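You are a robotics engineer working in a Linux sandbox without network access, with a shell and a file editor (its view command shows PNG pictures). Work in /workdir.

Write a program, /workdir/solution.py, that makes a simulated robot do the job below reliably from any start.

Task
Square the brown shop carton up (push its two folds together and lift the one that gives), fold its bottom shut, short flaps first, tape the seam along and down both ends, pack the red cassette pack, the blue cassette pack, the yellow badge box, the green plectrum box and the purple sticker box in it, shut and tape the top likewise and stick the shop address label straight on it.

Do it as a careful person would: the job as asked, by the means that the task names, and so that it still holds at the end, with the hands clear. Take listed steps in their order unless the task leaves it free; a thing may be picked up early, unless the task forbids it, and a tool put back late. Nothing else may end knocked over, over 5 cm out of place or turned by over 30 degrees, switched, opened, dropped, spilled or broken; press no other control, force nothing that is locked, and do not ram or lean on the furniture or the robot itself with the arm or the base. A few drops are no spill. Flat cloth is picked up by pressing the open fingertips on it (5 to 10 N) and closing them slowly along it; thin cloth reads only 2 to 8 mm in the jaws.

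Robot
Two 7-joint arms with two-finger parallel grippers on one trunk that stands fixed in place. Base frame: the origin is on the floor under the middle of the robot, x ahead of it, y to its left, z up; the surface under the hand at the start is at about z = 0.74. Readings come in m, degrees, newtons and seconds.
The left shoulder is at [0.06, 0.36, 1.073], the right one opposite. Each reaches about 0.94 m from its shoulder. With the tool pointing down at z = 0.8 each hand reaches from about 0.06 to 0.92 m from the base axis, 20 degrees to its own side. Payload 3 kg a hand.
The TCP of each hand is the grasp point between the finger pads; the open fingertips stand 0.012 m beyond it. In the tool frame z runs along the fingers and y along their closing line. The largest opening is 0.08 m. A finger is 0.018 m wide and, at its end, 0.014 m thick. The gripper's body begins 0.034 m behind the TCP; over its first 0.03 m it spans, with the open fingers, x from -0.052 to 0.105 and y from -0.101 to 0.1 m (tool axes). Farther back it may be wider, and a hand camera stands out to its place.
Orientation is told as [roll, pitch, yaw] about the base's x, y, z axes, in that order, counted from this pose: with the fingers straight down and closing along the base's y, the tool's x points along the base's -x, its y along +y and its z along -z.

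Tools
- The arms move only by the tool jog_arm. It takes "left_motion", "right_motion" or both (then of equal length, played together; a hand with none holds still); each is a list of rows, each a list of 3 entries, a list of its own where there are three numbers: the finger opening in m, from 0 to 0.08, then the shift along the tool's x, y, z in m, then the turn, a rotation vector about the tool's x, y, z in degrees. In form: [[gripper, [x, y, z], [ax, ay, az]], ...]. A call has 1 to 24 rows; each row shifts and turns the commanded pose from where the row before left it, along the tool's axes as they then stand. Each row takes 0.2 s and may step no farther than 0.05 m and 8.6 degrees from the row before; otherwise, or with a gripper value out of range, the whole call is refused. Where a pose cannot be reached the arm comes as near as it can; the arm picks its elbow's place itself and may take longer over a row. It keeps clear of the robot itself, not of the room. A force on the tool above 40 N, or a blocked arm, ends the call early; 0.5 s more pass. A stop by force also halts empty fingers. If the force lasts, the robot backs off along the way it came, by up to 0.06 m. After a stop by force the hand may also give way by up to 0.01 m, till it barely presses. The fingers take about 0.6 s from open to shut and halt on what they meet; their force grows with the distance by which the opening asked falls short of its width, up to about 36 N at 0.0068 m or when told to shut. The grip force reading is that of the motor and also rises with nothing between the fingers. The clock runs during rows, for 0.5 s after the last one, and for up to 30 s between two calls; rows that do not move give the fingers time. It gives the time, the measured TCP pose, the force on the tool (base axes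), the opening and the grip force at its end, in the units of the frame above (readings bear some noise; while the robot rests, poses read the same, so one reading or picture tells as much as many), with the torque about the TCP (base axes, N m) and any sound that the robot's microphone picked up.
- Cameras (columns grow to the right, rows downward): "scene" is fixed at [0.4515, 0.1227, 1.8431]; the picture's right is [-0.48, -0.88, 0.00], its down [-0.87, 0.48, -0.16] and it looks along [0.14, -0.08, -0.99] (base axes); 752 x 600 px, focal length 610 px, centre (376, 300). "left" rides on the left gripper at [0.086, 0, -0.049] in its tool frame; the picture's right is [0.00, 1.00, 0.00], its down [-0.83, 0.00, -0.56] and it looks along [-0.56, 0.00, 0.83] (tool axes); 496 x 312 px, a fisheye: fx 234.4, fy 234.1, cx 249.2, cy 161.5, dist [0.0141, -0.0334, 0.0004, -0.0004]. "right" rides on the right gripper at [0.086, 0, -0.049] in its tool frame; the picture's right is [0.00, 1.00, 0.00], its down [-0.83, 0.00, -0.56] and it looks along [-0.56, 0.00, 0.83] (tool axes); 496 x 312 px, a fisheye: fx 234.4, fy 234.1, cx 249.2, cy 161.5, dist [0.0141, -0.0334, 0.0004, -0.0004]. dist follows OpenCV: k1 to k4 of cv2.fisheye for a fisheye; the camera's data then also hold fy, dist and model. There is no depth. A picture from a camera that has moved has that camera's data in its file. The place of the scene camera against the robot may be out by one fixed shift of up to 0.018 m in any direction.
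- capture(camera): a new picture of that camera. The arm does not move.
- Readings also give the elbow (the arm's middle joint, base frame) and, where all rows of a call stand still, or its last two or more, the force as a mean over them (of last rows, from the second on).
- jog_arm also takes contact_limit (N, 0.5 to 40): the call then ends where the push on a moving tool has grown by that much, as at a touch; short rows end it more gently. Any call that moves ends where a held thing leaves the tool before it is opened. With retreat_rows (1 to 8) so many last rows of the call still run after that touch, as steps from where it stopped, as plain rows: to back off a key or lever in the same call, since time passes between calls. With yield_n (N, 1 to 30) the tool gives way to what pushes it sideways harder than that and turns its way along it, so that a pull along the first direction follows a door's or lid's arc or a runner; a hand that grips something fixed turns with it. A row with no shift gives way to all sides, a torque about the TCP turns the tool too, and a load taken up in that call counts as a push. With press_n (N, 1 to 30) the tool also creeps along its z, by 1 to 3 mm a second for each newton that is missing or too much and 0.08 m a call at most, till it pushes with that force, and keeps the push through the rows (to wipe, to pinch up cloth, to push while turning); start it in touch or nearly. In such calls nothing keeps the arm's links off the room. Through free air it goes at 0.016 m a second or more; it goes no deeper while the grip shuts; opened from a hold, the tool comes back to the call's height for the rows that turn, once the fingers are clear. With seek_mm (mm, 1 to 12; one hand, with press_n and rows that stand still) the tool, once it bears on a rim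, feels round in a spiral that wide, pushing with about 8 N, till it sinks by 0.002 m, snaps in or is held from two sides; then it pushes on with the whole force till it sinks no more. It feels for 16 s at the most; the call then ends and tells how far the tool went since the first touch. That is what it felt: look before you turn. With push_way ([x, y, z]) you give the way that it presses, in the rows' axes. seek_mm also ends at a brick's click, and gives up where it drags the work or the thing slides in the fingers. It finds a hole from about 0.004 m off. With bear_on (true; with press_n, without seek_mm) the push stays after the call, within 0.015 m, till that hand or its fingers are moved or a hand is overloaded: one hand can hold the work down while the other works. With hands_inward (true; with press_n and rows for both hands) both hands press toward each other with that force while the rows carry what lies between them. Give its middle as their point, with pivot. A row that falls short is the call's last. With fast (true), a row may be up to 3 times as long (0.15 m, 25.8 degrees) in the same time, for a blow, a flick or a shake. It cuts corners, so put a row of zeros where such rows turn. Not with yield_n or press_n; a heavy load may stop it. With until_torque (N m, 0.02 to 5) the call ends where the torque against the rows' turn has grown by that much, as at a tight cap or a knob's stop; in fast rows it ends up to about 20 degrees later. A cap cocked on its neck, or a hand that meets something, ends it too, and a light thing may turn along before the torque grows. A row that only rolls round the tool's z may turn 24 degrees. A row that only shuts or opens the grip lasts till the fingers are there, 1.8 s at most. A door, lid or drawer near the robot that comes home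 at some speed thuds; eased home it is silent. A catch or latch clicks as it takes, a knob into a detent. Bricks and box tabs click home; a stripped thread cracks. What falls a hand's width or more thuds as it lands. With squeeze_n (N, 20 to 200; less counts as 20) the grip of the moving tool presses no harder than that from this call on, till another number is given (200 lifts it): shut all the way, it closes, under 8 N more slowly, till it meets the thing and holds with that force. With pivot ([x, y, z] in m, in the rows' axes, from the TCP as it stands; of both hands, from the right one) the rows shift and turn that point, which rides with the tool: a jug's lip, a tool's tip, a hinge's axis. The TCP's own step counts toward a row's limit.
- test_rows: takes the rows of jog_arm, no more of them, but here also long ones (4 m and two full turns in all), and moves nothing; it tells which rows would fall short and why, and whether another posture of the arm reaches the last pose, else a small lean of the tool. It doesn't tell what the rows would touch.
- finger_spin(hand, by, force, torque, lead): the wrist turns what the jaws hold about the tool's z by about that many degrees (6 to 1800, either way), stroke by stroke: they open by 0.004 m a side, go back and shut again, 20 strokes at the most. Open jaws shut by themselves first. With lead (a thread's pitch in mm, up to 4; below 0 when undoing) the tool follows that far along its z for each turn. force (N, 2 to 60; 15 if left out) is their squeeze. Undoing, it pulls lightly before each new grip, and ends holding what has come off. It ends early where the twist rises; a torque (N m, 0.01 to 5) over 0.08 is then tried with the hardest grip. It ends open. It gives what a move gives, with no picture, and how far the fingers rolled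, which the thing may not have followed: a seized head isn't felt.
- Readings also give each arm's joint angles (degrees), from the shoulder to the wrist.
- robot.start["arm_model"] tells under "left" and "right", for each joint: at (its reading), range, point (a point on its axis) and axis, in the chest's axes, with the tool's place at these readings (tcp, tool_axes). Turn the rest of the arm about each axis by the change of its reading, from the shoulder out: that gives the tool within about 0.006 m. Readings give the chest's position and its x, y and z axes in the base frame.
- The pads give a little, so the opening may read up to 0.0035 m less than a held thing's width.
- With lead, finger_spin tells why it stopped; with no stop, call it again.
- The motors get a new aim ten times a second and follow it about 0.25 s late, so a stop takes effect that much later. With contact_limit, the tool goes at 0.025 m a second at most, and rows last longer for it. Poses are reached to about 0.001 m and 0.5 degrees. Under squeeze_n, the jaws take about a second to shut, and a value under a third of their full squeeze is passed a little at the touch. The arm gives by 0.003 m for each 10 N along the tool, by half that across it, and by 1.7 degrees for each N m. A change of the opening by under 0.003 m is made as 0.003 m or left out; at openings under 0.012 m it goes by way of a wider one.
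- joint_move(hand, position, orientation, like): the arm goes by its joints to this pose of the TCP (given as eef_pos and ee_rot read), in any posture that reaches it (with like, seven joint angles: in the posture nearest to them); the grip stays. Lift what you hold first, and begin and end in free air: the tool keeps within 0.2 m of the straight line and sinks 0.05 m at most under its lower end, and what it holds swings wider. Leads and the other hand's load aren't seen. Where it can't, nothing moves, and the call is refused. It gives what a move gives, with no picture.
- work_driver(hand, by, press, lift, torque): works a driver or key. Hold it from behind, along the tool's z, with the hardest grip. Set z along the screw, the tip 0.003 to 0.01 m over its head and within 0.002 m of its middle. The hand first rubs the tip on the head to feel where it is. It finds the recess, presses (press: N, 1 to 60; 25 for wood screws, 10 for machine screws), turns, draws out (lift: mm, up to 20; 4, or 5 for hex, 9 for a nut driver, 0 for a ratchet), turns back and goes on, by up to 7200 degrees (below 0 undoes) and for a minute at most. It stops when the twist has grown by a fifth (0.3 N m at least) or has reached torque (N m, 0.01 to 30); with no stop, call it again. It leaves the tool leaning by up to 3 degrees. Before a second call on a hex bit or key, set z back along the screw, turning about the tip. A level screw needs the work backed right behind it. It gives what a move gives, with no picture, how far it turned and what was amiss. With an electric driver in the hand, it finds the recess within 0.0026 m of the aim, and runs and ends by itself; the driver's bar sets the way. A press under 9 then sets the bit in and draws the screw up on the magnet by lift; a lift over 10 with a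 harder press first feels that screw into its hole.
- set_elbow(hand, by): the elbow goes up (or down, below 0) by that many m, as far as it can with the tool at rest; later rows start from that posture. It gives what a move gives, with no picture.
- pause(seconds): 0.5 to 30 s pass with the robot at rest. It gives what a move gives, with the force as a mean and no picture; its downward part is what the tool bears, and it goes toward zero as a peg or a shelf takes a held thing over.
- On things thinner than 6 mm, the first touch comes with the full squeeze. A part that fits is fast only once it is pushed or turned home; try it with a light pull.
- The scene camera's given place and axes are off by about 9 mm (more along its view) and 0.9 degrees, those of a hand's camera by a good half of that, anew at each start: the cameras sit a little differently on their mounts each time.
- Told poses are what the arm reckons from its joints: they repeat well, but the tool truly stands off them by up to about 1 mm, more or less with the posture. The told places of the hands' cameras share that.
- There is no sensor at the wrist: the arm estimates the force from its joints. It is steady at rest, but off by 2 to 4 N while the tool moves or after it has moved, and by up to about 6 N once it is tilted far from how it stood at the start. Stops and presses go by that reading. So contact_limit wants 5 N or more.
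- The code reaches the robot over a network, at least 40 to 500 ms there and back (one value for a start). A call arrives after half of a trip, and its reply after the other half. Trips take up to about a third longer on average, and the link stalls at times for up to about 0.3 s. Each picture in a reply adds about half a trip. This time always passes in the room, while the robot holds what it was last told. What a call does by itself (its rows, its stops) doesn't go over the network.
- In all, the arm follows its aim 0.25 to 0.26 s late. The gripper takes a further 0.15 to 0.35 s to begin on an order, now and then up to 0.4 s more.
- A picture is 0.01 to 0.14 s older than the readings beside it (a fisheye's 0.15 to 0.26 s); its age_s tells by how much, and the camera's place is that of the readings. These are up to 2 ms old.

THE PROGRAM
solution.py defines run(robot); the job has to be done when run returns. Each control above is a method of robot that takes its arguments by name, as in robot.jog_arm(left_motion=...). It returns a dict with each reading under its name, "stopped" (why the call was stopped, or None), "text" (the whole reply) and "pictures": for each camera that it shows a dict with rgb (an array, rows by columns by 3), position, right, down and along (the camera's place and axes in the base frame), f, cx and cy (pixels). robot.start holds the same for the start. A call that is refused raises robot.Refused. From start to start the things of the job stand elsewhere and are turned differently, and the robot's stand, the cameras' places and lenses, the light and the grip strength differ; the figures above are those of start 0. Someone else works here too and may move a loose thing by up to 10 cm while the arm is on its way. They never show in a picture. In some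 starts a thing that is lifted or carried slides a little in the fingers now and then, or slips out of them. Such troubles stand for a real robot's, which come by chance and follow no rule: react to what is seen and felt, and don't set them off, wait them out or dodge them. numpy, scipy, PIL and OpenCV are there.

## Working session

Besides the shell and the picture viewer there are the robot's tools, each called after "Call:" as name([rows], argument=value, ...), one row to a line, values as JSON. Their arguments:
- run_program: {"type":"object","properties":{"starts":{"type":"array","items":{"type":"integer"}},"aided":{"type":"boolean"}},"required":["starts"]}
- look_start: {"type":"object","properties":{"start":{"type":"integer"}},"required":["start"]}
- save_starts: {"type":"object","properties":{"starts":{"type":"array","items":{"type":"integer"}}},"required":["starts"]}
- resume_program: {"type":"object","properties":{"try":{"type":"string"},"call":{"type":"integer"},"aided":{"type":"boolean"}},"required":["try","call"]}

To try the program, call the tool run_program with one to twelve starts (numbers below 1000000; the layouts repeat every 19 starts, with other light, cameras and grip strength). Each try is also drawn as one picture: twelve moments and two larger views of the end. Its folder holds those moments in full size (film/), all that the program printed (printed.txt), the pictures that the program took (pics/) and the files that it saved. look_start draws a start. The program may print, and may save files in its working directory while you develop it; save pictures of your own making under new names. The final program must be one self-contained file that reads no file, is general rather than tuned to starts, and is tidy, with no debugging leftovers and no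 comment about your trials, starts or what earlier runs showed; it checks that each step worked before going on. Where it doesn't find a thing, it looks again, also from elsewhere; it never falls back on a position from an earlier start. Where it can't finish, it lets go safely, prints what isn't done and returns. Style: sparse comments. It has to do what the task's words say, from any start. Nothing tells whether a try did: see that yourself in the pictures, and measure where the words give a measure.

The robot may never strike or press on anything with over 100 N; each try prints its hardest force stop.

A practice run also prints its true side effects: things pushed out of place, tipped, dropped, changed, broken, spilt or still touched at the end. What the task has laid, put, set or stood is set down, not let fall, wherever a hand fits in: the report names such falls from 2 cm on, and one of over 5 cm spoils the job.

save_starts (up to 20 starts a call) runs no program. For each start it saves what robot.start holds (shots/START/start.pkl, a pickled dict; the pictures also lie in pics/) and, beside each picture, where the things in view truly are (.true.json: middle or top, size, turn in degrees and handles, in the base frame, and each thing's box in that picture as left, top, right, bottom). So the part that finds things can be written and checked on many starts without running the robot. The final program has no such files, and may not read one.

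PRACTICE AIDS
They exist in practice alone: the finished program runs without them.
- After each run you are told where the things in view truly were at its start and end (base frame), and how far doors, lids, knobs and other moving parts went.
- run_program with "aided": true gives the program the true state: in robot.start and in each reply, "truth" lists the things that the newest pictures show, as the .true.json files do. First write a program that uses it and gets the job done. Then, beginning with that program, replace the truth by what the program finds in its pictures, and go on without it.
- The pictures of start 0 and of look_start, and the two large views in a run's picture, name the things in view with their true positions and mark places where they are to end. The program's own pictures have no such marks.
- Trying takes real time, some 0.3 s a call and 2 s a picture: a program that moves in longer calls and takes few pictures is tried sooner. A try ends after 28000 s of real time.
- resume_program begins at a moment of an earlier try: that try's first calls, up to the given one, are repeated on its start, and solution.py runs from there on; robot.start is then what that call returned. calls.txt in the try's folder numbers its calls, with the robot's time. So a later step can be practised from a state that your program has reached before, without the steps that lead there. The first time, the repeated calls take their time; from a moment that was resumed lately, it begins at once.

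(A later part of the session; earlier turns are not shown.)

```bash
cd /workdir && cat runs/116_start38/printed.txt; head -5 runs/116_start38/calls.txt; ls runs/116_start38/pics/*.png | wc -l; ls runs/116_start38/film runs/116_start43/film; cat src/i_flaps.py
```

```text
fold its bottom shut: stopped in row 3 (left hand): the force on the tool passed its limit at 40 N (the readings are from after the stop); the commanded pose is now the measured one
pack the red cassette pack: stopped (left hand): the held thing left the tool; the commanded pose is now the measured one
The carton is packed, taped and labelled.
1 1.6 s jog_arm
2 1.8 s capture
3 2.0 s capture
4 3.8 s jog_arm
5 4.0 s capture
96
runs/116_start38/film:
00_0s.png
01_50s.png
02_96s.png
03_137s.png
04_217s.png
05_338s.png
06_521s.png
07_683s.png
08_841s.png
09_987s.png
10_1215s.png
11_1448s.png

runs/116_start43/film:
00_0s.png
01_47s.png
02_82s.png
03_138s.png
04_201s.png
05_312s.png
06_430s.png
07_632s.png
08_741s.png
09_918s.png
10_1076s.png
11_1287s.png
from h_carton import *
# ---------------------------------------------------------------- flaps and packing

# The hands' roll and opening while they fold the near long flap over the short ones.
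NEAR_FLAP = ((42, 0.066), (48, 0.054), (54, 0.043), (58, 0.033), (60, 0.024), (60, 0.016))
# Where the TCP lets each item go: along, across and above the carton's middle, roll, pitch, camera's side.
SEATS = {
    "red": (0.059, 0, 0.027, 15, 0, -1),
    "blue": (-0.059, 0, 0.029, -15, 0, -1),
    "yellow": (0, 0.019, 0.001, 0, 5, -1),
    "green": (0, 0.019, 0.016, 0, 0, -1),
    "purple": (0, -0.024, 0.002, 0, 5, 1),
}


def seat_pose(carton, colour, up=0.0):
    along, across, height, roll, pitch, camera = SEATS[colour]
    along -= np.sign(along) * min(0.008, up / 4)
    R = aim(-Z, camera * carton.v)
    R = turn(carton.v, -roll) @ turn(R[:, 1], pitch) @ R
    return carton.centre + along * carton.u + across * carton.v + (height + up) * Z, R


class Packer(Folder):
    """Works the flaps and fills the carton."""

    def see_flaps(self, expected, posture="down"):
        """Looks at the standing carton after its upper flaps were worked."""
        before = replace(self.carton, pose=self.carton.pose.copy())
        self.carton.flaps[:] = expected
        unsure = {"bottom" if self.carton.roll == UPTURNED else "top": 25}
        return self.see_carton(posture=posture, guesses=[self.carton, before], **unsure)

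    def leave_short_flap(self, hand):
        rig, carton = self.rig, self.carton
        rig.move(hand, [straddle_pose(carton, hand, 92, opening, 60) for opening in (0.022, 0.028, 0.034)], dwell=2)
        rig.move(hand, straddle_pose(carton, hand, 92, 0.034, 60, lift=0.008), step=0.005)
        rig.move(hand, straddle_pose(carton, hand, 92, 0.034, 60, lift=0.008, back=0.07), step=0.01)

    def leave_seam(self):
        p, R = self.rig.told["left"]
        self.rig.move("left", [(p + 0.02 * Z, R, 0.04), (p + 0.04 * Z, R, 0.07), (p + 0.1 * Z, R, 0.08)], step=0.005)

    def fold_flaps(self):
        """Folds the short flaps, then the long ones, which stay low enough to keep the short ones down."""
        rig, carton = self.rig, self.carton
        start = min(*carton.flaps[:2], 5) - 5
        above = {h: lifted(straddle_pose(carton, h, start, lift=0.05), 0.12) for h in HANDS}
        self.bring_both([above, *(pair(straddle_pose, carton, *args) for args in ([start], [92], [92, 0.016, 60]))], "inward")
        rig.both([pair(straddle_pose, carton, start, lift=lift) for lift in (0.05, 0.004)], step=0.02)
        rig.both([pair(straddle_pose, carton, angle) for angle in np.linspace(start, 92, 19)], step=0.006, dwell=2)
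        for roll, opening in NEAR_FLAP:
            rig.both([pair(straddle_pose, carton, 92, opening, roll)], deg=3, dwell=2)
        carton.flaps[:2] = 90
        self.leave_short_flap("left")
        rig.shift("left", 0.12 * Z - 0.03 * carton.u)
        p, R, opening = seam_pose(carton, 0, -0.1, 0.3, 0.01)
        self.travel("left", (p + 0.1 * Z, R, opening), "down", then=[seam_pose(carton, a, -0.02, 0.3) for a in (0, 94)],
                    beside=rig.shape("right"))
        rig.move("left", [lifted(seam_pose(carton, 0, -0.02, 0.3, 0.02), up) for up in (0.05, 0)], step=0.02)
        rig.move("left", [seam_pose(carton, a, -0.02, 0.3) for a in np.linspace(0, 60, 13)], step=0.006, dwell=2)
        self.leave_short_flap("right")
        rig.move("left", [seam_pose(carton, a, -0.02, 0.3) for a in np.linspace(60, 94, 8)], step=0.006, dwell=2)
        rig.pause(2)
        self.leave_seam()
        rig.shift("right", 0.08 * carton.u + 0.15 * Z)
        self.see_flaps([89, 89, 42, 42])

    def shut(self):
        for _ in range(3):
            flaps = self.carton.flaps
            shorts_in = min(flaps[:2]) > 40
            if shorts_in and min(flaps[2:]) > 28:
                return
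            if max(flaps[2:]) > (28 if shorts_in else 3):
                self.bend_flaps(True, -1, -max(flaps[2:]), 25, 5)
                self.see_flaps([*flaps[:2], -5, -5])
            if min(flaps[2:]) < -14 or min(flaps[:2]) < -35:
                self.raise_flaps()
            self.fold_flaps()
        raise Setback("the flaps do not stay folded")

    def fold_end(self):
        self.see_flaps(self.carton.flaps)
        self.shut()

    def bend_flaps(self, long, side, start, most, end):
        """Pushes two opposite flaps from leaning out by `start` to `most`, and eases off to `end`."""
        rig, carton = self.rig, self.carton

        def at(angle, **options):
            return pair(flap_pose, carton, long, angle, side, **options)

        off = 0.008 if side < 0 else 0.0
        self.bring_both([apart(carton, at(start, off=off, up=0.11), 0.06), at(start), at(most), at(end, up=0.13)], "down")
        rig.both([at(start, off=off, up=0.11), at(start, off=off)], step=0.015)
        rig.both([at(angle) for angle in np.linspace(start, most, 20)], step=0.01, dwell=3)
        above = at(end, off=0.005, up=0.13)
        rig.both([at(angle) for angle in np.linspace(most, end, 7)] + [above, apart(carton, above, 0.06)], step=0.015)

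    def spread_flaps(self):
        """Bends the top flaps outward, so that a hand can reach into the carton."""
        for _ in range(3):
            flaps = self.carton.flaps.copy()
            if max(flaps[:2]) < -55 and max(flaps[2:]) < -45:
                return
            if max(flaps[:2]) >= -55:
                self.bend_flaps(False, -1, -max(flaps[:2]), 125, 60)
            if max(flaps[2:]) >= -45:
                self.bend_flaps(True, -1, -max(flaps[2:]), 110, 45)
            self.see_flaps([-66, -66, -57, -57])
        raise Setback("the top flaps do not stay spread")

    def raise_flaps(self):
        flaps = self.carton.flaps.copy()
        if min(flaps[2:]) < -14:
            self.bend_flaps(True, 1, 23 - min(flaps[2:]), -13, 30)
        if min(flaps[:2]) < -35:
            self.bend_flaps(False, 1, 22 - min(flaps[:2]), -2, 30)
        self.see_flaps([-20, -20, -5, -5])

    def holds(self, colour, views):
        """Whether the item is seen inside the carton."""
        carton, size = self.carton, ITEMS[colour][1]
        places = [p - carton.centre for view in views for p in blobs(view, colour, TABLE + 0.06, 0.5 * size[0] * size[1])]
        return any(abs(p @ carton.u) < 0.11 and abs(p @ carton.v) < 0.08 for p in places)

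    def part_packs(self, hand):
        """Opens the fingers between the two cassette packs, which makes room for the small boxes."""
        rig, carton = self.rig, self.carton
        R = aim(-Z, -carton.v)
        low = carton.centre + 0.01 * carton.v + 0.005 * Z, turn(R[:, 1], 11) @ R
        rig.move(hand, (*lifted(low, 0.08), 0.0), step=0.025, dwell=4)
        if not rig.move(hand, low, step=0.01, contact_limit=10):
            rig.move(hand, [(*low, opening) for opening in np.arange(0.02, 0.067, 0.005)], dwell=4)
            rig.fingers(hand, 0.02)
        rig.move(hand, lifted(low, 0.08), step=0.012)
        rig.move(hand, lifted(low, 0.22))

    def pack(self, colour):
        rig = self.rig
        if colour not in self.items:
            return
        for _ in range(3):
            if self.loosest(colour) != colour:
                self.make_way(colour)
            grasp = self.pick(colour)
            if grasp.fits_carton:
                break
            self.set_down(self.parking_spot())
        else:
            raise Setback(f"no grip on the {ITEMS[colour][0]} fits into the carton")
        hand = grasp.hand
        for _ in range(3):
            before = self.carton.centre
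            self.carry(seat_pose(self.carton, colour, 0.21), seat_pose(self.carton, colour))
            rig.pause(0.5)
            self.fit_carton([self.view(hand)], [self.carton], np.r_[np.zeros(5), [2] * 4])
            if norm(self.carton.centre - before) < 0.015:
                break
        rig.move(hand, seat_pose(self.carton, colour, 0.115), step=0.02)
        self.check_hold()
        rig.move(hand, [seat_pose(self.carton, colour, up) for up in (0.032, 0)], step=0.01, contact_limit=8)
        if rig.pose(hand)[0][2] > seat_pose(self.carton, colour, 0.018)[0][2]:
            raise Setback(f"the {ITEMS[colour][0]} does not go into the carton")
        self.let_go(0.006)
        rig.move(hand, seat_pose(self.carton, colour, 0.1), step=0.015)
        rig.move(hand, (seat_pose(self.carton, colour, 0.21)[0], aim(-Z, SEATS[colour][5] * self.carton.v), 0.08), dwell=2)
        view = self.view(hand)
        if not self.holds(colour, [view]):
            self.refind(colour, [view])
            raise Setback(f"the {ITEMS[colour][0]} is not in the carton")
        del self.items[colour]
        if colour == "blue":
            self.part_packs(hand)
```

```bash
cd /workdir && cat src/k_tape.py
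```

```text
from j_gun import *
# ---------------------------------------------------------------- taping

# The roller's way: along and above the carton's middle, and the gun's lean. It lies a little inside
# the carton, by as much as arm and grip give under the roller's load.
UP_THE_RIGHT_END = ((0.114, 0.005, 8), (0.114, 0.045, 8), (0.1124, 0.0496, 8), (0.1105, 0.0542, 8),
                    (0.1086, 0.0578, 8), (0.107, 0.06, 8), (0.093, 0.059, 8))
ALONG_THE_SEAM = ((0.041, 0.059, 8), (-0.03, 0.0575, 35), (-0.113, 0.057, 40))
OFF_THE_SEAM = ((-0.113, 0.069, 40), (-0.115, 0.069, 60))
ROUND_THE_CORNER = ((-0.129, 0.063, 64), (-0.135, 0.051, 68), (-0.135, 0.041, 70))
DOWN_THE_LEFT_END = ((-0.1213, 0.041, 70), (-0.1213, 0.031, 70), (-0.1213, 0.018, 70), (-0.1213, 0.004, 70))
CUTTING = tuple((-0.121, 0.0, lean) for lean in (55, 48, 42, 38, 34, 31, 28))
GUN_AWAY = ((-0.145, 0.005, 42), (-0.145, 0.09, 35), (0.14, 0.1, 12))
# Degrees by which the gun has tipped in the jaws for each metre that it pries them apart.
PRYING = 3800


def tape_contrast(view, point, across):
    """How much more orange the carton is at a point than to both sides of it."""
    def orange(offsets):
        pixels = view.project(point + np.outer(offsets, across)[None])
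        red, green = (view.sample(cv2.blur(view.rgb[..., i], (3, 3)), pixels).mean() for i in (0, 1))
        return 1 - green / (red + 1e-6)

    return orange((-0.012, 0, 0.012)) - orange((-0.05, -0.04, 0.04, 0.05))


class Taper(GunHandler):
    """Runs the tape gun over the seam while the left hand holds the carton."""

    def __init__(self, robot):
        super().__init__(robot)
        self.way_out = []

    def gun_at(self, point):
        return gun_pose(self.carton, self.gun_grasp, *point)

    def guide(self, points, **options):
        self.rig.move("right", [self.gun_at(point) for point in points], **options)

    def roller(self):
        (p, R), (at, axes) = self.rig.told["right"], self.gun_grasp
        return p + R @ (at + axes @ GUN_ROLLER)

    def correct_grasp(self, longer=0.0, higher=0.0, tipped=0.0):
        """Notes that the roller stands elsewhere against the hand than it was thought to."""
        (p, R), tip = self.gun_grasp, turn(Z, -tipped)
        self.gun_grasp = p + R @ (vec(longer, higher, 0) + GUN_GRIP - tip @ GUN_GRIP), R @ tip

    def pinch_seam(self):
        """The left hand draws both long flaps together at the left end and bears down on them."""
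        rig, carton = self.rig, self.carton
        start = min(*carton.flaps[2:], 60)

        def at(angle):
            return seam_pose(carton, angle, -0.075, 0.62, radius=np.interp(angle, [36, 50], [0.074, 0.066]))

        beside = hand_shape(*self.gun_at(ALONG_THE_SEAM[0]))
        self.travel("left", (*lifted(at(start), 0.08)[:2], 0.08), "down", then=[at(92)], beside=beside)
        rig.move("left", at(start), step=0.012)
        rig.move("left", [*map(at, np.linspace(start + 5, 92, 9)), lifted(at(92), -0.004)], step=0.006, dwell=2)
        carton.flaps[:] = 90

    def bear_on(self, pose, way, rest, least, most):
        """Shifts the gun until it pushes against `way` with a force in that range; gives the shift."""
        shift = 0.0
        for _ in range(9):
            force = (self.rig.force("right") - rest) @ way
            if least <= force <= most:
                return shift
            shift += np.clip((force - (least + most) / 2) / 2500, -0.002, 0.003)
            self.rig.move("right", (pose[0] + shift * way, *pose[1:]), step=0.003, dwell=1)
        raise Setback("the roller does not find the carton")

    def meet_left_end(self, point, rest):
        """Presses the roller on the left wall, and notes where the wall is and how far the gun tips in the jaws."""
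        rig, u = self.rig, self.carton.u
        width = rig.width("right")
        self.guide([point], step=0.004, dwell=1)
        self.bear_on(self.gun_at(point), -u, rest, 4.5, 8.5)
        pried = rig.width("right") - width
        self.correct_grasp(tipped=PRYING * pried if pried > 0.0006 else 0.0)
        self.carton = self.carton.shifted(((self.roller() - self.carton.centre) @ u - point[0]) * u)

    def start_strip(self, rest):
        """Rolls the tape's end up the right wall and onto the seam."""
        self.rig.sounds.clear()
        self.guide(UP_THE_RIGHT_END[:1], step=0.006, dwell=2)
        self.guide(UP_THE_RIGHT_END[1:], step=0.003, dwell=1)
        self.correct_grasp(longer=self.bear_on(self.gun_at(UP_THE_RIGHT_END[-1]), Z, rest, 5.5, 10))
        self.guide(ALONG_THE_SEAM[:1], step=0.006, dwell=2)
        if not self.rig.heard("rip"):
            raise Setback("no tape comes off the roll")

    def finish_strip(self, rest):
        """Rolls the tape down the left wall and swings the blade into it."""
        rig = self.rig
        self.guide(ROUND_THE_CORNER, step=0.005)
        for _ in range(3):
            self.meet_left_end(DOWN_THE_LEFT_END[0], rest)
            if (rig.force("right") - rest)[2] < 3.5:
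                break
            rig.shift("right", -0.02 * self.carton.u, step=0.005)
            self.correct_grasp(higher=0.008)
            self.guide(ROUND_THE_CORNER[-1:], step=0.004, dwell=1)
        else:
            raise Setback("the roller does not get past the carton's edge")
        height = (self.roller() - self.carton.centre)[2]
        self.guide([point for point in DOWN_THE_LEFT_END if point[1] < height - 0.003], step=0.004, dwell=1)
        rig.sounds.clear()
        for _ in range(2):
            for point in CUTTING:
                self.guide([point], step=0.005, deg=3, dwell=2)
                if rig.heard("snap"):
                    return
                if norm(rig.force("right") - rest) > 25:
                    break
            self.meet_left_end(CUTTING[0], rest)
        print("The blade was not heard cutting the tape.")

    def run_tape(self):
        """Lays one strip over the seam and both ends; the left hand makes way and then holds the carton down."""
        rig, centre, u, v = self.rig, self.carton.centre, self.carton.u, self.carton.v
        self.guide([(0.14, 0.007, 8)], step=0.012, dwell=2)
        self.check_gun()
        rest = rig.force("right")
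        self.start_strip(rest)
        p, R = rig.told["left"]
        upright = aim(-Z, -u)
        aside = centre - 0.36 * u + 0.36 * Z + 0.1 * v, upright, 0.07
        hold = centre + 0.06 * u + 0.055 * Z, upright
        above = hold[0] + 0.29 * Z + 0.07 * v, aim(0.2 * u - Z, -u)
        rig.move("left", [(p + 0.03 * Z, R), (p + 0.08 * Z - 0.08 * u, R)], step=0.02)
        beside = rig.sweep("right", [self.gun_at(way[-1]) for way in (OFF_THE_SEAM, ROUND_THE_CORNER, DOWN_THE_LEFT_END, CUTTING)])
        self.travel("left", aside, "down", then=[above, hold], beside=beside)
        self.guide(ALONG_THE_SEAM[1:], step=0.007, dwell=2)
        self.guide(OFF_THE_SEAM, step=0.006, deg=4)
        self.way_out = [("left", [above, aside]), ("right", [self.gun_at(point) for point in GUN_AWAY[1:]])]
        rig.move("left", [above, lifted(hold, 0.016)])
        rig.move("left", hold, step=0.004, dwell=2)
        self.finish_strip(rest)
        self.guide(GUN_AWAY[:1], step=0.01)
        rig.move("left", lifted(hold, 0.03))
        self.disentangle()

    def disentangle(self):
        """Parts the arms, which reach across each other at the end of a strip."""
        while self.way_out:
            self.rig.move(*self.way_out.pop(0))

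    def gun_way(self, carton):
        """How well the right arm guides the gun over a carton, and the poses from the best start on."""
        grasp = -GUN_HOLD.T @ GUN_GRIP, GUN_HOLD.T
        points = [*UP_THE_RIGHT_END[::5], *ALONG_THE_SEAM, ROUND_THE_CORNER[-1], DOWN_THE_LEFT_END[-1], CUTTING[3], *GUN_AWAY]
        poses = [gun_pose(carton, grasp, *point) for point in points]
        ways = [[gun_pose(carton.shifted(0.07 * carton.v), grasp, along, 0.02, 8), *poses] for along in (0.19, 0.15)]
        eases = [min(0.5, self.rig.arms["right"].posture(way, "gun", self.fixtures())[1]) for way in ways]
        return max(eases), ways[np.argmax(eases)]

    def bring_within_reach(self):
        """Slides the carton to the left or away if the right arm is too cramped for the gun where it stands."""
        if self.gun_way(self.carton)[0] > 0.1:
            return
        others = self.obstacles("carton")[2:]

        def worth(place):
            hands = [hand_shape(*flip_pose(self.carton, h, place, 0, 1, 0.035)) for h in HANDS]
            moved = self.carton.moved(*place)
            return min(self.gun_way(moved)[0], 50 * gap(np.concatenate([*hands, moved.boxes()]), others))

        goal = max((np.r_[self.place[:2] + by, -90] for by in ((0, 0), (0, 0.03), (0.02, 0.02), (0, 0.06))), key=worth)
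        self.see_carton(posture="inward")
        self.flip(0, goal)

    def tape(self):
        self.bring_within_reach()
        self.take_gun()
        ready, *then = self.gun_way(self.carton)[1]
        self.travel("right", ready, "gun", then=then)
        self.check_gun()
        self.see_carton(["left"])
        self.pinch_seam()
        self.run_tape()
        self.home("left")
        self.rig.move("right", [lifted(ready, 0.08), ready], step=0.025)
        self.return_gun()

    def taped(self, views):
        """Whether the views from both ends show tape along the seam and down the end walls."""
        carton = self.carton
        spots = [(WALL, LID - 0.01), (WALL, LID - 0.03), *((along, LID) for along in np.arange(0, 0.11, 0.02))]
        return all(tape_contrast(view, carton.centre + SIDE[hand] * along * carton.u + height * Z, carton.v) > 0.07
                   for hand, view in zip(HANDS, views) for along, height in spots)

    def seal(self):
        if min(self.carton.flaps[2:]) < 75 or not self.taped(self.see_flaps(90)):
            self.shut()
            if self.carton.roll == UPRIGHT:
                self.gun_rest = self.gun_home
            self.tape()
            if not self.taped(self.see_flaps(90)):
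                raise Setback("the strip of tape is not whole")
        self.carton.flaps[:] = 90
        self.carton.sealed = True
        self.stow_gun()
```

```bash
cd /workdir && awk '$2>255 && $2<470' runs/116_start38/calls.txt | awk '{printf "%s:%s:%s ", $1,$2,substr($4,1,4)} END{print ""}'; ls runs/116_start38/pics/*.png | xargs -n1 basename | tr '\n' ' '; echo; awk '$2>330 && $2<600' runs/116_start43/calls.txt | awk '{printf "%s:%s:%s ", $1,$2,substr($4,1,4)} END{print ""}'; ls runs/116_start43/pics/*.png | xargs -n1 basename | tr '\n' ' '
```

```text
145:258.5:jog_ 146:260.5:join 147:262.4:join 148:264.4:join 149:266.9:jog_ 150:268.9:join 151:270.9:join 152:272.9:join 153:274.1:paus 154:274.2:capt 155:274.5:capt 156:277.3:jog_ 157:280.2:jog_ 158:285.7:jog_ 159:287.4:jog_ 160:290.0:jog_ 161:290.9:jog_ 162:291.7:jog_ 163:292.9:paus 164:293.0:capt 165:293.4:capt 166:296.4:jog_ 167:298.2:join 168:300.0:join 169:301.7:join 170:303.5:join 171:306.1:jog_ 172:308.0:join 173:309.7:join 174:311.5:join 175:313.3:join 176:314.5:paus 177:314.6:capt 178:314.9:capt 179:317.1:join 180:319.0:join 181:320.8:join 182:322.6:join 183:324.6:join 184:326.6:join 185:328.6:join 186:331.1:jog_ 187:336.8:jog_ 188:337.9:jog_ 189:339.6:jog_ 190:342.6:jog_ 191:344.3:jog_ 192:347.3:jog_ 193:349.0:jog_ 194:352.1:jog_ 195:353.7:jog_ 196:356.8:jog_ 197:358.4:jog_ 198:361.5:jog_ 199:363.8:jog_ 200:365.6:join 201:367.5:join 202:369.4:join 203:371.2:join 204:373.5:jog_ 205:375.5:join 206:377.5:join 207:379.4:join 208:381.4:join 209:382.5:paus 210:382.7:capt 211:383.0:capt 212:384.4:join 213:385.3:join 214:386.5:paus 215:386.6:capt 216:386.9:capt 217:389.1:join 218:390.9:join 219:392.7:join 220:394.5:join 221:396.6:join 222:398.6:join 223:400.6:join 224:403.3:jog_ 225:408.8:jog_ 226:411.1:jog_ 227:412.5:jog_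 228:414.0:jog_ 229:415.8:jog_ 230:417.3:jog_ 231:418.6:jog_ 232:420.2:jog_ 233:421.3:jog_ 234:423.4:jog_ 235:424.8:jog_ 236:427.3:jog_ 237:429.2:join 238:431.1:join 239:433.0:join 240:434.8:join 241:437.1:jog_ 242:441.4:jog_ 243:443.1:jog_ 244:444.1:jog_ 245:446.2:jog_ 246:448.9:jog_ 247:451.5:paus 248:456.2:jog_ 249:457.9:jog_ 250:459.5:join 251:462.0:jog_ 252:463.8:join 253:465.6:join 254:467.5:join 255:469.3:join 
000_left.png 000_right.png 000_scene.png 002_left.png 003_right.png 005_left.png 006_right.png 009_left.png 010_right.png 016_right.png 040_left.png 044_left.png 067_left.png 072_left.png 076_left.png 091_left.png 101_left.png 102_right.png 115_left.png 116_right.png 121_left.png 122_right.png 154_left.png 156_right.png 175_left.png 176_right.png 188_left.png 189_right.png 199_left.png 200_right.png 213_left.png 214_right.png 250_left.png 251_right.png 255_left.png 256_right.png 302_left.png 303_right.png 307_right.png 323_left.png 379_left.png 380_right.png 391_left.png 392_right.png 402_left.png 403_right.png 412_left.png 413_right.png 438_left.png 439_right.png 446_left.png 449_left.png 457_left.png 465_left.png 466_right.png 473_left.png 476_left.png 485_left.png 492_left.png 494_left.png 497_left.png 504_left.png 512_left.png 521_left.png 523_left.png 526_left.png 534_left.png 541_left.png 545_left.png 548_left.png 557_left.png 565_left.png 568_left.png 571_left.png 582_left.png 585_left.png 588_left.png 596_left.png 603_left.png 608_left.png 609_right.png 632_left.png 633_right.png 675_left.png 676_right.png 680_right.png 695_left.png 748_left.png 749_right.png 762_left.png 763_right.png 772_left.png 778_left.png 784_right.png 810_left.png 811_right.png 
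185:330.4:jog_ 186:333.1:jog_ 187:335.7:paus 188:340.3:jog_ 189:341.9:jog_ 190:343.5:join 191:346.0:jog_ 192:347.8:join 193:349.5:join 194:351.3:join 195:353.1:join 196:354.8:join 197:355.9:paus 198:356.1:capt 199:356.2:capt 200:359.1:join 201:360.2:paus 202:360.4:capt 203:363.7:jog_ 204:366.3:jog_ 205:369.3:jog_ 206:370.9:jog_ 207:372.1:jog_ 208:373.9:join 209:375.5:join 210:377.0:join 211:378.5:join 212:380.1:join 213:381.8:join 214:382.7:jog_ 215:383.8:paus 216:383.9:capt 217:386.0:join 218:388.0:jog_ 219:391.1:jog_ 220:393.7:jog_ 221:395.7:jog_ 222:399.1:jog_ 223:402.4:jog_ 224:403.4:jog_ 225:406.2:jog_ 226:408.2:jog_ 227:410.7:jog_ 228:412.1:join 229:413.6:join 230:418.2:jog_ 231:422.6:jog_ 232:425.8:jog_ 233:430.3:jog_ 234:432.1:jog_ 235:435.9:jog_ 236:437.5:jog_ 237:439.7:jog_ 238:444.3:jog_ 239:447.7:jog_ 240:450.7:jog_ 241:452.6:join 242:454.5:join 243:456.2:join 244:457.8:join 245:459.4:join 246:461.2:join 247:462.6:join 248:463.8:jog_ 249:465.4:jog_ 250:468.1:jog_ 251:469.3:jog_ 252:470.9:jog_ 253:473.1:jog_ 254:474.9:join 255:477.0:jog_ 256:478.8:join 257:480.7:join 258:481.8:paus 259:481.9:capt 260:482.1:capt 261:483.2:jog_ 262:484.1:jog_ 263:485.2:paus 264:485.3:capt 265:485.4:capt 266:488.7:jog_ 267:490.4:join 268:492.2:join 269:493.9:join 270:495.7:join 271:499.9:jog_ 272:501.9:join 273:503.9:join 274:505.9:join 275:507.0:paus 276:507.1:capt 277:507.3:capt 278:510.5:jog_ 279:513.3:jog_ 280:518.5:jog_ 281:520.2:jog_ 282:522.2:jog_ 283:523.0:join 284:523.9:join 285:525.0:paus 286:525.1:capt 287:525.3:capt 288:528.4:jog_ 289:531.2:jog_ 290:536.5:jog_ 291:538.1:jog_ 292:540.1:jog_ 293:541.0:join 294:541.8:join 295:543.0:paus 296:543.0:capt 297:543.2:capt 298:545.3:join 299:547.1:join 300:549.1:join 301:551.0:join 302:552.9:join 303:554.8:join 304:557.9:jog_ 305:563.3:jog_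 306:568.3:jog_ 307:570.2:join 308:571.8:join 309:573.5:join 310:576.5:jog_ 311:579.7:jog_ 312:582.7:jog_ 313:587.8:jog_ 314:590.2:jog_ 315:591.8:join 316:594.2:jog_ 317:596.0:join 318:597.6:join 319:598.7:paus 320:598.9:capt 321:599.0:capt 
000_left.png 000_right.png 000_scene.png 002_left.png 003_right.png 005_left.png 006_right.png 009_left.png 010_right.png 019_left.png 023_left.png 039_left.png 042_left.png 046_left.png 060_left.png 072_left.png 073_right.png 088_left.png 089_right.png 094_left.png 095_right.png 128_left.png 129_right.png 150_left.png 151_right.png 163_left.png 164_right.png 174_left.png 175_right.png 188_left.png 189_right.png 236_left.png 237_right.png 240_right.png 255_left.png 303_left.png 304_right.png 308_left.png 309_right.png 321_left.png 322_right.png 331_left.png 332_right.png 342_left.png 343_right.png 368_left.png 369_right.png 374_left.png 377_left.png 384_left.png 392_left.png 394_left.png 397_left.png 404_left.png 412_left.png 423_left.png 426_left.png 437_left.png 440_left.png 442_left.png 445_left.png 454_left.png 462_left.png 468_right.png 471_right.png 483_right.png 485_right.png 488_right.png 498_right.png 505_right.png 511_right.png 514_right.png 522_right.png 529_right.png 534_left.png 535_right.png 559_left.png 560_right.png 601_left.png 602_right.png 605_right.png 620_left.png 672_left.png 673_right.png 688_left.png 689_right.png 699_left.png 705_left.png 711_right.png 737_left.png 738_right.png 
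```

```bash
cd /workdir && cat src/d_arm.py; cat mont.py
```

```text
from c_see import *
# ---------------------------------------------------------------- moving

# Joint angles that pick a posture: fingers down, fingers inward from the side, and holding the gun up.
POSTURES = {
    "down": {"left": (0, -5, 10, 130, 0, 50, 42), "right": (10, -5, 0, 130, 0, 50, 24)},
    "inward": {"left": (-10, -12, 22, 152, 95, 60, 46), "right": (10, -12, -22, 152, 70, 60, 46)},
    "gun": {"right": (20, -42, 3, 164, -146, 37, -34)},
}
LEAST_ELBOW_BEND = 41
SWIVELS = sorted(itertools.product((0, 25, -25, 50, -50), (0, 60, -60)), key=norm)
HOME = {"left": (vec(0.38, 0.32, 1.12), DOWN), "right": (vec(0.38, -0.42, 1.12), DOWN)}


class Arm:
    """Kinematics of one arm; angles in degrees."""

    def __init__(self, start, hand):
        self.hand, model = hand, start["arm_model"][hand]
        chest, origin = np.array(start["chest axes"]).T, np.array(start["chest position"])
        self.zero = np.array(model["at"])
        self.low, self.high = np.array(model["range"], float).T
        self.low[3] = LEAST_ELBOW_BEND
        self.points = np.array(model["point"]) @ chest.T + origin
        self.axes = np.array([unit(a) for a in model["axis"]]) @ chest.T
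        self.tcp, self.tool = chest @ model["tcp"] + origin, chest @ np.array(model["tool_axes"]).T

    def forward(self, q):
        """TCP, tool axes, joint places and joint axes."""
        M, shift, points, axes = np.eye(3), np.zeros(3), np.zeros((7, 3)), np.zeros((7, 3))
        for i, step in enumerate(spun(self.axes * (q - self.zero)[:, None])):
            points[i], axes[i] = M @ self.points[i] + shift, M @ self.axes[i]
            M = M @ step
            shift = points[i] - M @ self.points[i]
        return M @ self.tcp + shift, M @ self.tool, points, axes

    def toward(self, q, p, R):
        """The shortest joint step toward a pose, how far off it is, and the steps that leave the tool still."""
        tcp, axes, points, joints = self.forward(q)
        error = np.r_[p - tcp, 0.3 * np.radians(rotvec(R @ axes.T))]
        J = np.vstack([np.cross(joints, tcp - points).T, 0.3 * joints.T])
        inverse = J.T @ np.linalg.inv(J @ J.T + 1e-4 * np.eye(6))
        return np.degrees(inverse @ error), norm(error), np.eye(7) - inverse @ J

    def solve(self, p, R, like, change=0):
        """Joint angles for a pose, near `like` and off the limits; None if it is out of reach."""
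        q = np.array(POSTURES[like][self.hand] if isinstance(like, str) else like, float) + change
        if isinstance(like, str) and like == "down":
            q[6] = wrap(q[6] - SIDE[self.hand] * bearing(-R[:, 0]) + 45) - 45
        middle, half = (self.high + self.low) / 2, (self.high - self.low) / 2
        for i in range(36):
            step, error, idle = self.toward(q, p, R)
            if error < 5e-4 and i > 16:
                return q
            if i < 16:
                step -= idle @ (1000 * ((q - middle) / half) ** 7 / half)
            q = np.clip(q + step * min(1, 23 / (np.abs(step).max() + 1e-9)), self.low, self.high)
        return None

    def follow(self, poses, q, swing=np.inf):
        """The joint angles that straight moves through the poses lead to, as far as they are in reach
        and no joint has to swing by more than that in one small step."""
        path = [q]
        for p, R, *_ in poses:
            p0, R0 = self.forward(q)[:2]
            twist = rotvec(R0.T @ R)
            count = int(max(norm(p - p0) / 0.015, norm(twist) / 5)) + 1
            for t in np.r_[np.arange(1, count + 1) / count, 1]:
                step, error, _ = self.toward(q, p0 + (p - p0) * t, R0 @ spun(twist * t))
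                if np.abs(step).max() > swing:
                    return path
                q = q + step * min(1, 23 / (np.abs(step).max() + 1e-9))
            if error > 0.01:
                break
            path.append(q)
        return path

    def posture(self, poses, like, obstacles, beside=NOTHING):
        """The posture for the first pose from which the others are reached best, and how well, up to 1."""
        def ease(q):
            links = self.links(q)
            return min(1, self.slack(q) / 12, gap(links, obstacles) / 0.04, 2 ** (gap(links, beside) / 0.06 - 1.2))

        best = None, -np.inf
        for elbow, wrist in SWIVELS:
            q = self.solve(*poses[0][:2], like, vec(elbow, 0, -elbow, 0, wrist, 0, -wrist))
            if q is None and not elbow and not wrist:
                break
            path = self.follow(poses[1:], q, 13) if q is not None else []
            worst = min(map(ease, path)) if len(path) == len(poses) else -np.inf
            if worst > best[1] + 0.03:
                best = q, worst
            if best[1] > 0.95:
                break
        return best

    def slack(self, q):
        return min(np.min(q - self.low), np.min(self.high - q))

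    def links(self, q):
        p, R, points, axes = self.forward(q)
        elbow, wrist, plate = points[3], points[5], points[5] + 0.088 * axes[5]
        back = axes[4] * np.sign(axes[4] @ (elbow - wrist))
        return np.concatenate([
            limb(points[1], points[2], 0.055, axes[3]),
            limb(elbow - 0.11 * axes[3], elbow + 0.11 * axes[3], 0.055, back),
            limb(wrist + 0.38 * back, wrist - 0.045 * back, 0.048, axes[5]),
            limb(plate + 0.2 * back, plate - 0.04 * back, 0.04, axes[5]),
            limb(p - 0.2 * R[:, 2], p - 0.3 * R[:, 2], 0.045, axes[5]),
            limb(points[1] - 0.125 * axes[1], points[1] + 0.125 * axes[1], 0.055, axes[0]),
        ])

    def elbow_room(self, q):
        """How far the forearm is from folding onto its own shoulder."""
        links = self.links(q)
        return gap(links[2:4], links[5:]) + 0.035

    def shape(self, q, opening, load=NOTHING):
        pose = self.forward(q)[:2]
        return np.concatenate([hand_shape(*pose, opening), self.links(q), placed(load, *pose)])


class Rig:
    """The robot, with what it was last told and what it last read."""

    def __init__(self, robot):
        self.robot = robot
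        self.reading = robot.start
        self.arms = {h: Arm(robot.start, h) for h in HANDS}
        self.lenses = {h: Lens(robot.start["pictures"][h]) for h in HANDS}
        self.told = {h: self.pose(h) for h in HANDS}
        self.opening = {h: 0.08 for h in HANDS}
        self.load = {h: NOTHING for h in HANDS}
        self.sounds = []
        self.wall = 0.55

    def pose(self, hand):
        return np.array(self.reading[hand + "_eef_pos"]), tool(*self.reading[hand + "_ee_rot"])

    def force(self, hand):
        return np.array(self.reading[hand + "_force"])

    def width(self, hand):
        return self.reading[hand + "_width"]

    def joints(self, hand):
        return np.array(self.reading[hand + "_joint angles"], float)

    def shape(self, hand):
        pose, links = self.pose(hand), self.arms[hand].links(self.joints(hand))
        return np.concatenate([hand_shape(*pose, self.width(hand)), links, placed(self.load[hand], *pose)])

    def sweep(self, hand, poses):
        """The room that an arm will take at these poses."""
        arm = self.arms[hand]
        path = arm.follow(poses, self.joints(hand))
        return np.concatenate([NOTHING, *(arm.shape(q, self.width(hand), self.load[hand]) for q in path[1:])])

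    def call(self, control, **arguments):
        try:
            reply = getattr(self.robot, control)(**arguments)
        except self.robot.Refused as refusal:
            raise Refusal(f"{control} was refused: {refusal}") from refusal
        if "left_eef_pos" in reply:
            self.reading = {k: reply[k] for k in reply if k.startswith(HANDS)}
        self.sounds += [line for line in reply["text"].splitlines() if "heard" in line]
        return reply

    def heard(self, sound):
        return any(sound in line for line in self.sounds)

    def pause(self, seconds):
        self.call("pause", seconds=seconds)

    def picture(self, hand):
        """A picture and the shape of what of the robot may stand in it."""
        picture = self.call("capture", camera=hand)["pictures"][hand]
        own = hand_shape(*self.pose(hand), self.width(hand))[[0, 4, 5, 6, 7]]
        own = np.concatenate([own, placed(grown(self.load[hand], 0.004), *self.pose(hand))])
        return dict(picture), self.lenses[hand], grown(np.concatenate([own, self.shape(OTHER[hand])]), 0.003)

    def go(self, step=0.04, deg=8, dwell=0, left=None, right=None, swivel=False, **options):
        """Straight moves through waypoints (position, axes[, opening]), in rows of the given size.

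        With a contact_limit it tells whether the tool touched something; any other stop is a setback,
        but for a flap that slides between open jaws, or a thing that is meant to swivel in them.
        """
        ways = {h: [w] if isinstance(w, tuple) else w for h, w in zip(HANDS, (left, right)) if w is not None}
        paths = {h: [(*self.told[h], self.opening[h])] for h in ways}
        for waypoints in zip(*ways.values()):
            legs = [(path, *path[-1], w) for path, w in zip(paths.values(), waypoints)]
            count = max(max(norm(w[0] - p) / step, norm(rotvec(R.T @ w[1])) / deg) for _, p, R, _, w in legs)
            count = max(1, int(np.ceil(count - 0.02)))
            for path, p, R, opening, w in legs:
                twist, opening = rotvec(R.T @ w[1]), w[2] if len(w) > 2 else opening
                path += [(p + (w[0] - p) * t, R @ spun(twist * t), opening) for t in np.arange(1, count + 1) / count]
        paths = {h: path + path[-1:] * dwell for h, path in paths.items()}
        if "left" in paths:
            self.mind_wall(paths["left"])
        self.mind_hands(paths)
        done, total = 0, len(next(iter(paths.values()))) - 1
        while done < total:
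            count = int(np.ceil((total - done) / np.ceil((total - done) / 24)))
            stopped = self.play({h: path[done + 1:done + 1 + count] for h, path in paths.items()}, options)
            short = [h for h in paths if self.astray(h)]
            for h in paths if stopped else short:
                self.told[h] = self.pose(h)
            if stopped and "left the" in stopped and all(self.opening[h] or swivel and self.width(h) > 0.01 for h in paths):
                count = int((re.findall(r"row (\d+)", stopped) or [count])[0])
            elif stopped and "contact_limit" in options and "left the" not in stopped:
                return True
            elif stopped or short:
                raise Setback(stopped or f"the {short[0]} hand fell short")
            done += count
        return False

    def play(self, rows, options):
        motions = {}
        for h, poses in rows.items():
            motions[h + "_motion"] = [[float(opening), (R0.T @ (p - p0)).tolist(), rotvec(R0.T @ R).tolist()]
                                      for (p0, R0, *_), (p, R, opening) in zip([self.told[h], *poses], poses)]
            self.told[h], self.opening[h] = poses[-1][:2], poses[-1][2]
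        return self.call("jog_arm", **motions, **options)["stopped"]

    def mind_wall(self, poses):
        arm = self.arms["left"]
        reaches = [corners(arm.links(q))[:, 1].max() for q in arm.follow(poses[::2], self.joints("left"))]
        if max(reaches) > max(self.wall - 0.005, reaches[0] + 0.005):
            raise Setback("the left arm would touch the wall")

    def mind_hands(self, paths):
        ways = [paths.get(h) or itertools.repeat((*self.told[h], self.opening[h])) for h in HANDS]
        rooms = [gap(hand_shape(*a), hand_shape(*b)) if norm(a[0] - b[0]) < 0.3 else 1 for a, b in zip(*ways)]
        if min(rooms) < min(0.002, rooms[0] - 0.002):
            raise Setback("the hands would touch each other")

    def astray(self, hand):
        (p, R), (aim_p, aim_R) = self.pose(hand), self.told[hand]
        return norm(p - aim_p) > 0.006 + 0.0007 * norm(self.force(hand)) or norm(rotvec(R.T @ aim_R)) > 8

    def move(self, hand, waypoints, **options):
        return self.go(**{hand: waypoints}, **options)

    def both(self, poses, **options):
        """Moves both hands through a list of {hand: waypoint}."""
        return self.go(**{h: [pose[h] for pose in poses] for h in HANDS}, **options)

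    def shift(self, hand, by, **options):
        p, R = self.told[hand]
        return self.move(hand, (p + by, R), **options)

    def fingers(self, hand, opening, **options):
        self.move(hand, (*self.told[hand], opening), dwell=5, **options)

    def route(self, hand, goal, obstacles):
        """A way in joint space that keeps off the obstacles, as short legs."""
        arm, start = self.arms[hand], self.joints(hand)
        obstacles = np.concatenate([obstacles, self.shape(OTHER[hand])])

        def raised(q, by):
            p, R = arm.forward(q)[:2]
            return arm.solve(p + by * Z, R, q)

        def room(q):
            return min(gap(arm.shape(q, self.opening[hand], self.load[hand]), obstacles), arm.elbow_room(q))

        def lowest(q):
            pose = arm.forward(q)[:2]
            return corners(np.concatenate([hand_shape(*pose, 0), placed(self.load[hand], *pose)]))[:, 2].min()

        def level(by):
            """Stops near the straight line at which the load hangs no higher than it does at the ends."""
            ends = np.array([at_height(arm.forward(q)[0], lowest(q) + by) for q in (start, goal)])
            for t in np.linspace(0, 1, int(np.abs(goal - start).max() / 35) + 2)[1:-1]:
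                q = start + (goal - start) * t
                p, R = arm.forward(q)[:2]
                yield arm.solve((1 - t, t) @ ends + (p[2] - lowest(q)) * Z - 4 * t * (1 - t) * by * SIDE[hand] * Y, R, q)

        def detours():
            yield from (list(level(by)) if len(self.load[hand]) else [] for by in (0, 0.04, 0.08))
            home = arm.solve(*HOME[hand], "down")
            for by, via in itertools.product((0, 0.08, 0.16), ([], [home])):
                yield [raised(start, by), *via, raised(goal, by)] if by else via
            ends = raised(start, 0.08), raised(goal, 0.08)
            for change in np.random.default_rng(0).normal(0, 30, (60, 7)):
                yield [ends[0], np.clip((start + goal) / 2 + change, arm.low + 10, arm.high - 10), ends[1]]

        wanted = min(0.04, room(start) - 0.005, room(goal) - 0.005)
        best, best_room = None, -np.inf
        for index, via in enumerate(detours()):
            stops = [q for q in (start, *via, goal) if q is not None]
            way = [a + (b - a) * t for a, b in zip(stops, stops[1:])
                   for t in np.linspace(0, 1, 4 * int(np.abs(b - a).max() / 50 + 1) + 1)[1:]]
            rooms = list(itertools.takewhile(lambda least: least > best_room, map(room, way)))
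            if len(rooms) == len(way):
                best, best_room = way[3::4], min(rooms)
            if best_room > min(wanted, 0.04 if 2 < index < 8 else 0.018):
                break
        if best_room < min(0, wanted):
            raise Setback(f"no free way for the {hand} arm")
        return best

    def travel(self, hand, pose, like, obstacles, then=(), beside=NOTHING):
        """Goes by the joints to a pose in free air, in a posture near `like` that suits the poses to follow."""
        arm = self.arms[hand]
        opening = pose[2] if len(pose) > 2 else self.opening[hand]
        if opening and len(self.load[hand]):
            raise Setback(f"the {hand} hand is not empty")
        for margin in (0, 0.03, 0.06):
            other = grown(self.shape(OTHER[hand]), margin) if margin else NOTHING
            goal, ease = arm.posture([pose, *then], like, obstacles, np.concatenate([beside, other]))
            if ease < 0:
                raise Setback(f"out of the {hand} arm's reach")
            if opening != self.opening[hand]:
                self.fingers(hand, opening)
            if np.abs(goal - self.joints(hand)).max() < 2:
                return self.move(hand, pose[:2])
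            way = self.route(hand, goal, np.concatenate([obstacles, other]))
            try:
                return self.swing(hand, way, pose)
            except Refusal as refusal:
                print(refusal)
        way = self.route(hand, goal, obstacles)
        self.move(hand, [arm.forward(q)[:2] for q in way[:-1]] + [pose[:2]], step=0.025, deg=6)

    def swing(self, hand, way, pose):
        arm = self.arms[hand]
        for q in way:
            p, R = pose[:2] if q is way[-1] else arm.forward(q)[:2]
            angles = Rotation.from_matrix(R @ DOWN).as_euler("xyz", degrees=True)
            reply = self.call("joint_move", hand=hand, position=p.tolist(), orientation=angles.tolist(), like=q.tolist())
            self.told[hand] = self.pose(hand) if reply["stopped"] else (p, R)
            if reply["stopped"]:
                raise Setback(reply["stopped"])
import sys
from PIL import Image, ImageDraw
def mont(files,out,cols=2,scale=1.5):
    ims=[Image.open(f).convert('RGB') for f in files]
    w=int(max(i.width for i in ims)*scale);h=int(max(i.height for i in ims)*scale)
    rows=(len(ims)+cols-1)//cols
    M=Image.new('RGB',(w*cols,h*rows))
    for k,(i,f) in enumerate(zip(ims,files)):
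        i=i.resize((int(i.width*scale),int(i.height*scale)),Image.LANCZOS)
        ImageDraw.Draw(i).text((3,3),f.split('/')[-1],fill=(255,255,0))
        M.paste(i,((k%cols)*w,(k//cols)*h))
    M.save(out)
if __name__=='__main__':
    mont(sys.argv[4:],sys.argv[1],int(sys.argv[2]),float(sys.argv[3]))
```

```bash
cd /workdir && P=runs/116_start38/pics; python3 mont.py v/a.png 2 1.3 $P/175_left.png $P/176_right.png $P/188_left.png $P/189_right.png $P/199_left.png $P/200_right.png $P/213_left.png $P/214_right.png; cat src/f_poses.py
```

```text
from e_world import *
# ---------------------------------------------------------------- hand poses at the carton
# u runs along the carton from the left hand to the right one, v away from the robot.

TIP = np.array([(x, y, 0.012) for x in (-0.009, 0.009) for y in (-0.012, 0.012)])
WALL = 0.113
LID = 0.0505


def pair(pose, carton, *args, **options):
    return {h: pose(carton, h, *args, **options) for h in HANDS}


def lifted(pose, by):
    return (pose[0] + by * Z, *pose[1:])


def apart(carton, poses, by):
    return {h: (pose[0] + by * SIDE[h] * carton.u, *pose[1:]) for h, pose in poses.items()}


def tip_at(point, R, into):
    """The pose that puts the foremost corner of the shut fingers at a point."""
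    tips = TIP @ R.T
    return point - tips[np.argmax(tips @ into)], R, 0.0


def drag_pose(carton, hand, up=0.0):
    """Fingertips on top of the flat carton."""
    out = SIDE[hand] * carton.u
    return at_height(carton.centre + 0.105 * out, TABLE + 0.0205 + up), aim(-Z, out), 0.05


def fold_pose(carton, hand, angle, overlap=0.0, slide=0.0, up=0.0):
    """A hand at its fold while the carton opens to `angle` and its left fold slides to the right."""
    u, v = carton.u, carton.v
    slid = slide * (1 - cos(min(angle, 84))) / (1 - cos(84))
    fold = at_height(carton.pose, TABLE + up) + (slid - 0.11 - 0.08 * cos(carton.pose[3])) * u
    if hand == "left":
        lean = np.interp(angle, [45, 80], [0, 32])
        R = turn(v, -lean) @ aim(-Z, -u)
        height = np.interp(angle, [5, 24], [0.0012, 0.003]) + 0.018 * sin(lean)
        return fold + (overlap - 0.003 * sin(angle)) * u + height * Z - R @ vec(-0.009, 0, 0.012), R, 0.03
    R = turn(v, -np.interp(angle, [20, 80], [0, 48])) @ aim(-Z, u)
    fold += (0.22 + 0.16 * cos(angle) - overlap) * u + (0.003 + 0.163 * sin(angle)) * Z
    return fold - R @ vec(-0.009, 0, np.interp(angle, [2, 45, 80], [0.005, 0.003, 0.002])), R, 0.03


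def pinch_pose(carton, hand, point, roll, off):
    """Shut fingers against an end wall at `point`, the hand rolled about the carton's length."""
    out = SIDE[hand] * carton.u
    spin = turn(carton.u, -roll)
    p, R, _ = tip_at((WALL + off) * out, aim(0.25 * carton.v - cos(25) * out - sin(25) * Z, Z), -out)
    return point + spin @ p, spin @ R, 0.0


def shear_pose(carton, hand, angle, sharp, off=0.0):
    """Shut fingers by a corner of the upturned carton, which opens to `angle`; `sharp` picks the diagonal."""
    u, v = SIDE[hand] * carton.u, SIDE[hand] * carton.v
    along, out = cos(angle) * u + sin(angle) * v, sin(angle) * u - cos(angle) * v
    R = aim(0.25 * carton.v - cos(25) * u - sin(25) * Z, Z)
    return tip_at(carton.centre + 0.11 * u + sharp * 0.036 * along + (CARD + off) * out, R, -out)


def flip_pose(carton, hand, goal, quarter, t, off=-0.003, up=0.0):
    """The pinched carton at share `t` of a quarter turn (or of none) on its way to `goal`."""
    now = carton.moved(*(carton.pose[:3] + t * (goal - carton.pose[:3])))
    grip = {1: (0, -0.025, 0), 0: (0, 0, 0.02), -1: (0, 0.02, 0.045) if carton.roll % 2 else (0, 0, 0.01)}[quarter]
    hull = np.array([(0, y, z) for y in (-0.083, 0.083) for z in (-0.05 if carton.sealed else -0.128, 0.128)])
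    height = -(hull @ turn(X, -90 * (carton.roll + quarter * t)).T)[:, 2].min()
    point = at_height(now.pose, TABLE + height + up) + turn(Z, now.pose[2]) @ turn(X, -90 * quarter * t) @ grip
    return pinch_pose(now, hand, point, {1: -22, 0: 10, -1: 68}[quarter] + 90 * quarter * t, off)


def straddle_pose(carton, hand, angle, opening=0.08, roll=None, lift=0.0, back=0.0):
    """One finger folds the short flap to `angle`; the other stands outside the near long flap."""
    c, v, out = carton.centre, carton.v, SIDE[hand] * carton.u
    R = aim(-cos(15) * out - sin(15) * Z, Z)
    R = turn(cross(R[:, 0], v), roll or np.interp(angle, [30, 92], [18, 36])) @ R
    face, rise = cos(angle) * out + sin(angle) * Z, cos(angle) * Z - sin(angle) * out
    point = c + 0.11 * out + 0.044 * Z + np.interp(angle, [0, 90], [0.04, 0.022]) * rise
    point += (0.003 + lift - 0.004 * sin(angle) ** 4) * face
    inner = np.sign(R[:, 1] @ v)
    tips = np.array([R @ vec(x, inner * (opening / 2 + y), 0.012) for x in (-0.009, 0.009) for y in (0, 0.0135)])
    p = point - tips[np.argmin(tips @ face)]
    return p - (0.026 + (p + tips.mean(0) - c) @ v) * v + back * out, R, opening


def seam_pose(carton, angle, along, lean, off=0.0, radius=0.066):
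    """The left hand's far finger on the far long flap; once the jaws span the seam, they hold both."""
    c, u, v = carton.centre, carton.u, carton.v
    R = aim(lean * u - Z, -u)
    point = c + along * u + 0.08 * v + 0.048 * Z + radius * (cos(angle) * Z - sin(angle) * v)
    point += (0.003 + off) * (cos(angle) * v + sin(angle) * Z)
    opening = min(0.08, 2 * (point - c) @ v)
    return point - R @ vec(0.009, 0, 0.012) - opening / 2 * v, R, opening


def flap_pose(carton, hand, long, angle, side, off=0.0, up=0.0):
    """Shut fingers on a top flap that leans out by `angle`: inside it (side -1) or outside (+1)."""
    end = SIDE[hand] * carton.u
    out = SIDE[hand] * carton.v if long else end
    stagger = (np.interp(angle, [-20, 20], [0.05, 0.025]) if side < 0 else 0.025) * end
    hinge = carton.centre + (0.08 * out + 0.048 * Z + stagger if long else 0.11 * out + 0.044 * Z)
    rise, face = cos(angle) * Z + sin(angle) * out, side * (cos(angle) * out - sin(angle) * Z)
    lean = (0.25 if side > 0 else 0.15) if long else (0.4 if side > 0 else 0.0)
    R = aim(-Z - 0.25 * end - lean * out, end)
    corner = np.sign(R.T @ -face)[:2] * ((0, 0.0145) if long else (0.009, 0))
    point = hinge + (0.08 * rise + 0.018 * R[:, 2] if R[:, 2] @ face > 0 else 0.062 * rise) + 0.0015 * face
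    if side > 0:
        off += np.interp(angle, [35, 80], [0, 0.014])
    return point - R @ vec(*corner, 0.012) + up * Z + off * side * out, R, 0.0


def gun_pose(carton, grasp, along, height, lean):
    """The pose that puts the gun's roller at a place on the seam's plane, leaning to the left."""
    u = carton.u
    axes = aim(carton.v, cos(lean) * Z - sin(lean) * u) @ DOWN
    R = axes @ grasp[1].T
    return carton.centre + along * u + height * Z - axes @ GUN_ROLLER - R @ grasp[0], R, 0.0


def look_pose(carton, hand, posture):
    """The hand camera looks at the carton from beyond its end."""
    if posture == "inward":
        return (*pinch_pose(carton, hand, carton.centre + 0.17 * Z, 15, 0.085)[:2], 0.0)
    out = SIDE[hand] * carton.u
    low = carton.sealed and carton.roll == UPRIGHT
    return at_height(carton.centre + 0.23 * out, 1.0 if low else 1.07), aim(-Z - 0.3 * out, out), 0.08


def work_room(place):
    """The room that the carton and the hands take near the table, from squaring to the last flap."""
    standing = Carton(np.r_[place, 90, np.zeros(8)], UPTURNED)
    lying = replace(standing, roll=LYING).moved(*lying_place(place))
    spread = Carton(np.r_[place, 90, [90] * 4, -125, -125, -110, -110], UPRIGHT, True)
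    poses = [flip_pose(lying, h, place, 1, t, off) for h in HANDS for t, off in ((0, 0.03), (0, 0), (1, 0), (1, 0.03))]
    for start, goal in ((standing, lying.pose[:3]), (lying, place)):
        sealed = replace(start, sealed=True)
        poses += [flip_pose(sealed, h, goal, -1, t, off) for h in HANDS for t in (0, 0.5, 1) for off in (0, 0.03)]
    for h in HANDS:
        poses += [straddle_pose(spread, h, a) for a in (-25, 45, 92)]
        poses += [straddle_pose(spread, h, 92, 0.034, 60, back=back) for back in (0, 0.07)]
        poses += [flap_pose(spread, h, long, 80, 1) for long in (0, 1)]
    return np.concatenate([*(hand_shape(*p) for p in poses), standing.boxes(), lying.boxes(), spread.boxes()])


def lying_place(place):
    return np.r_[place[:2] - 0.03 * heading(place[2] + 90)[:2], place[2]]


def squaring_room(flat, slide):
    poses = [fold_pose(flat, h, angle, -0.008, slide) for h in HANDS for angle in (2, 24, 45, 62, 84)]
    poses.append(fold_pose(flat, "left", 84, -0.02, slide))
    return np.concatenate([*(hand_shape(*p) for p in poses), flat.boxes()])
```

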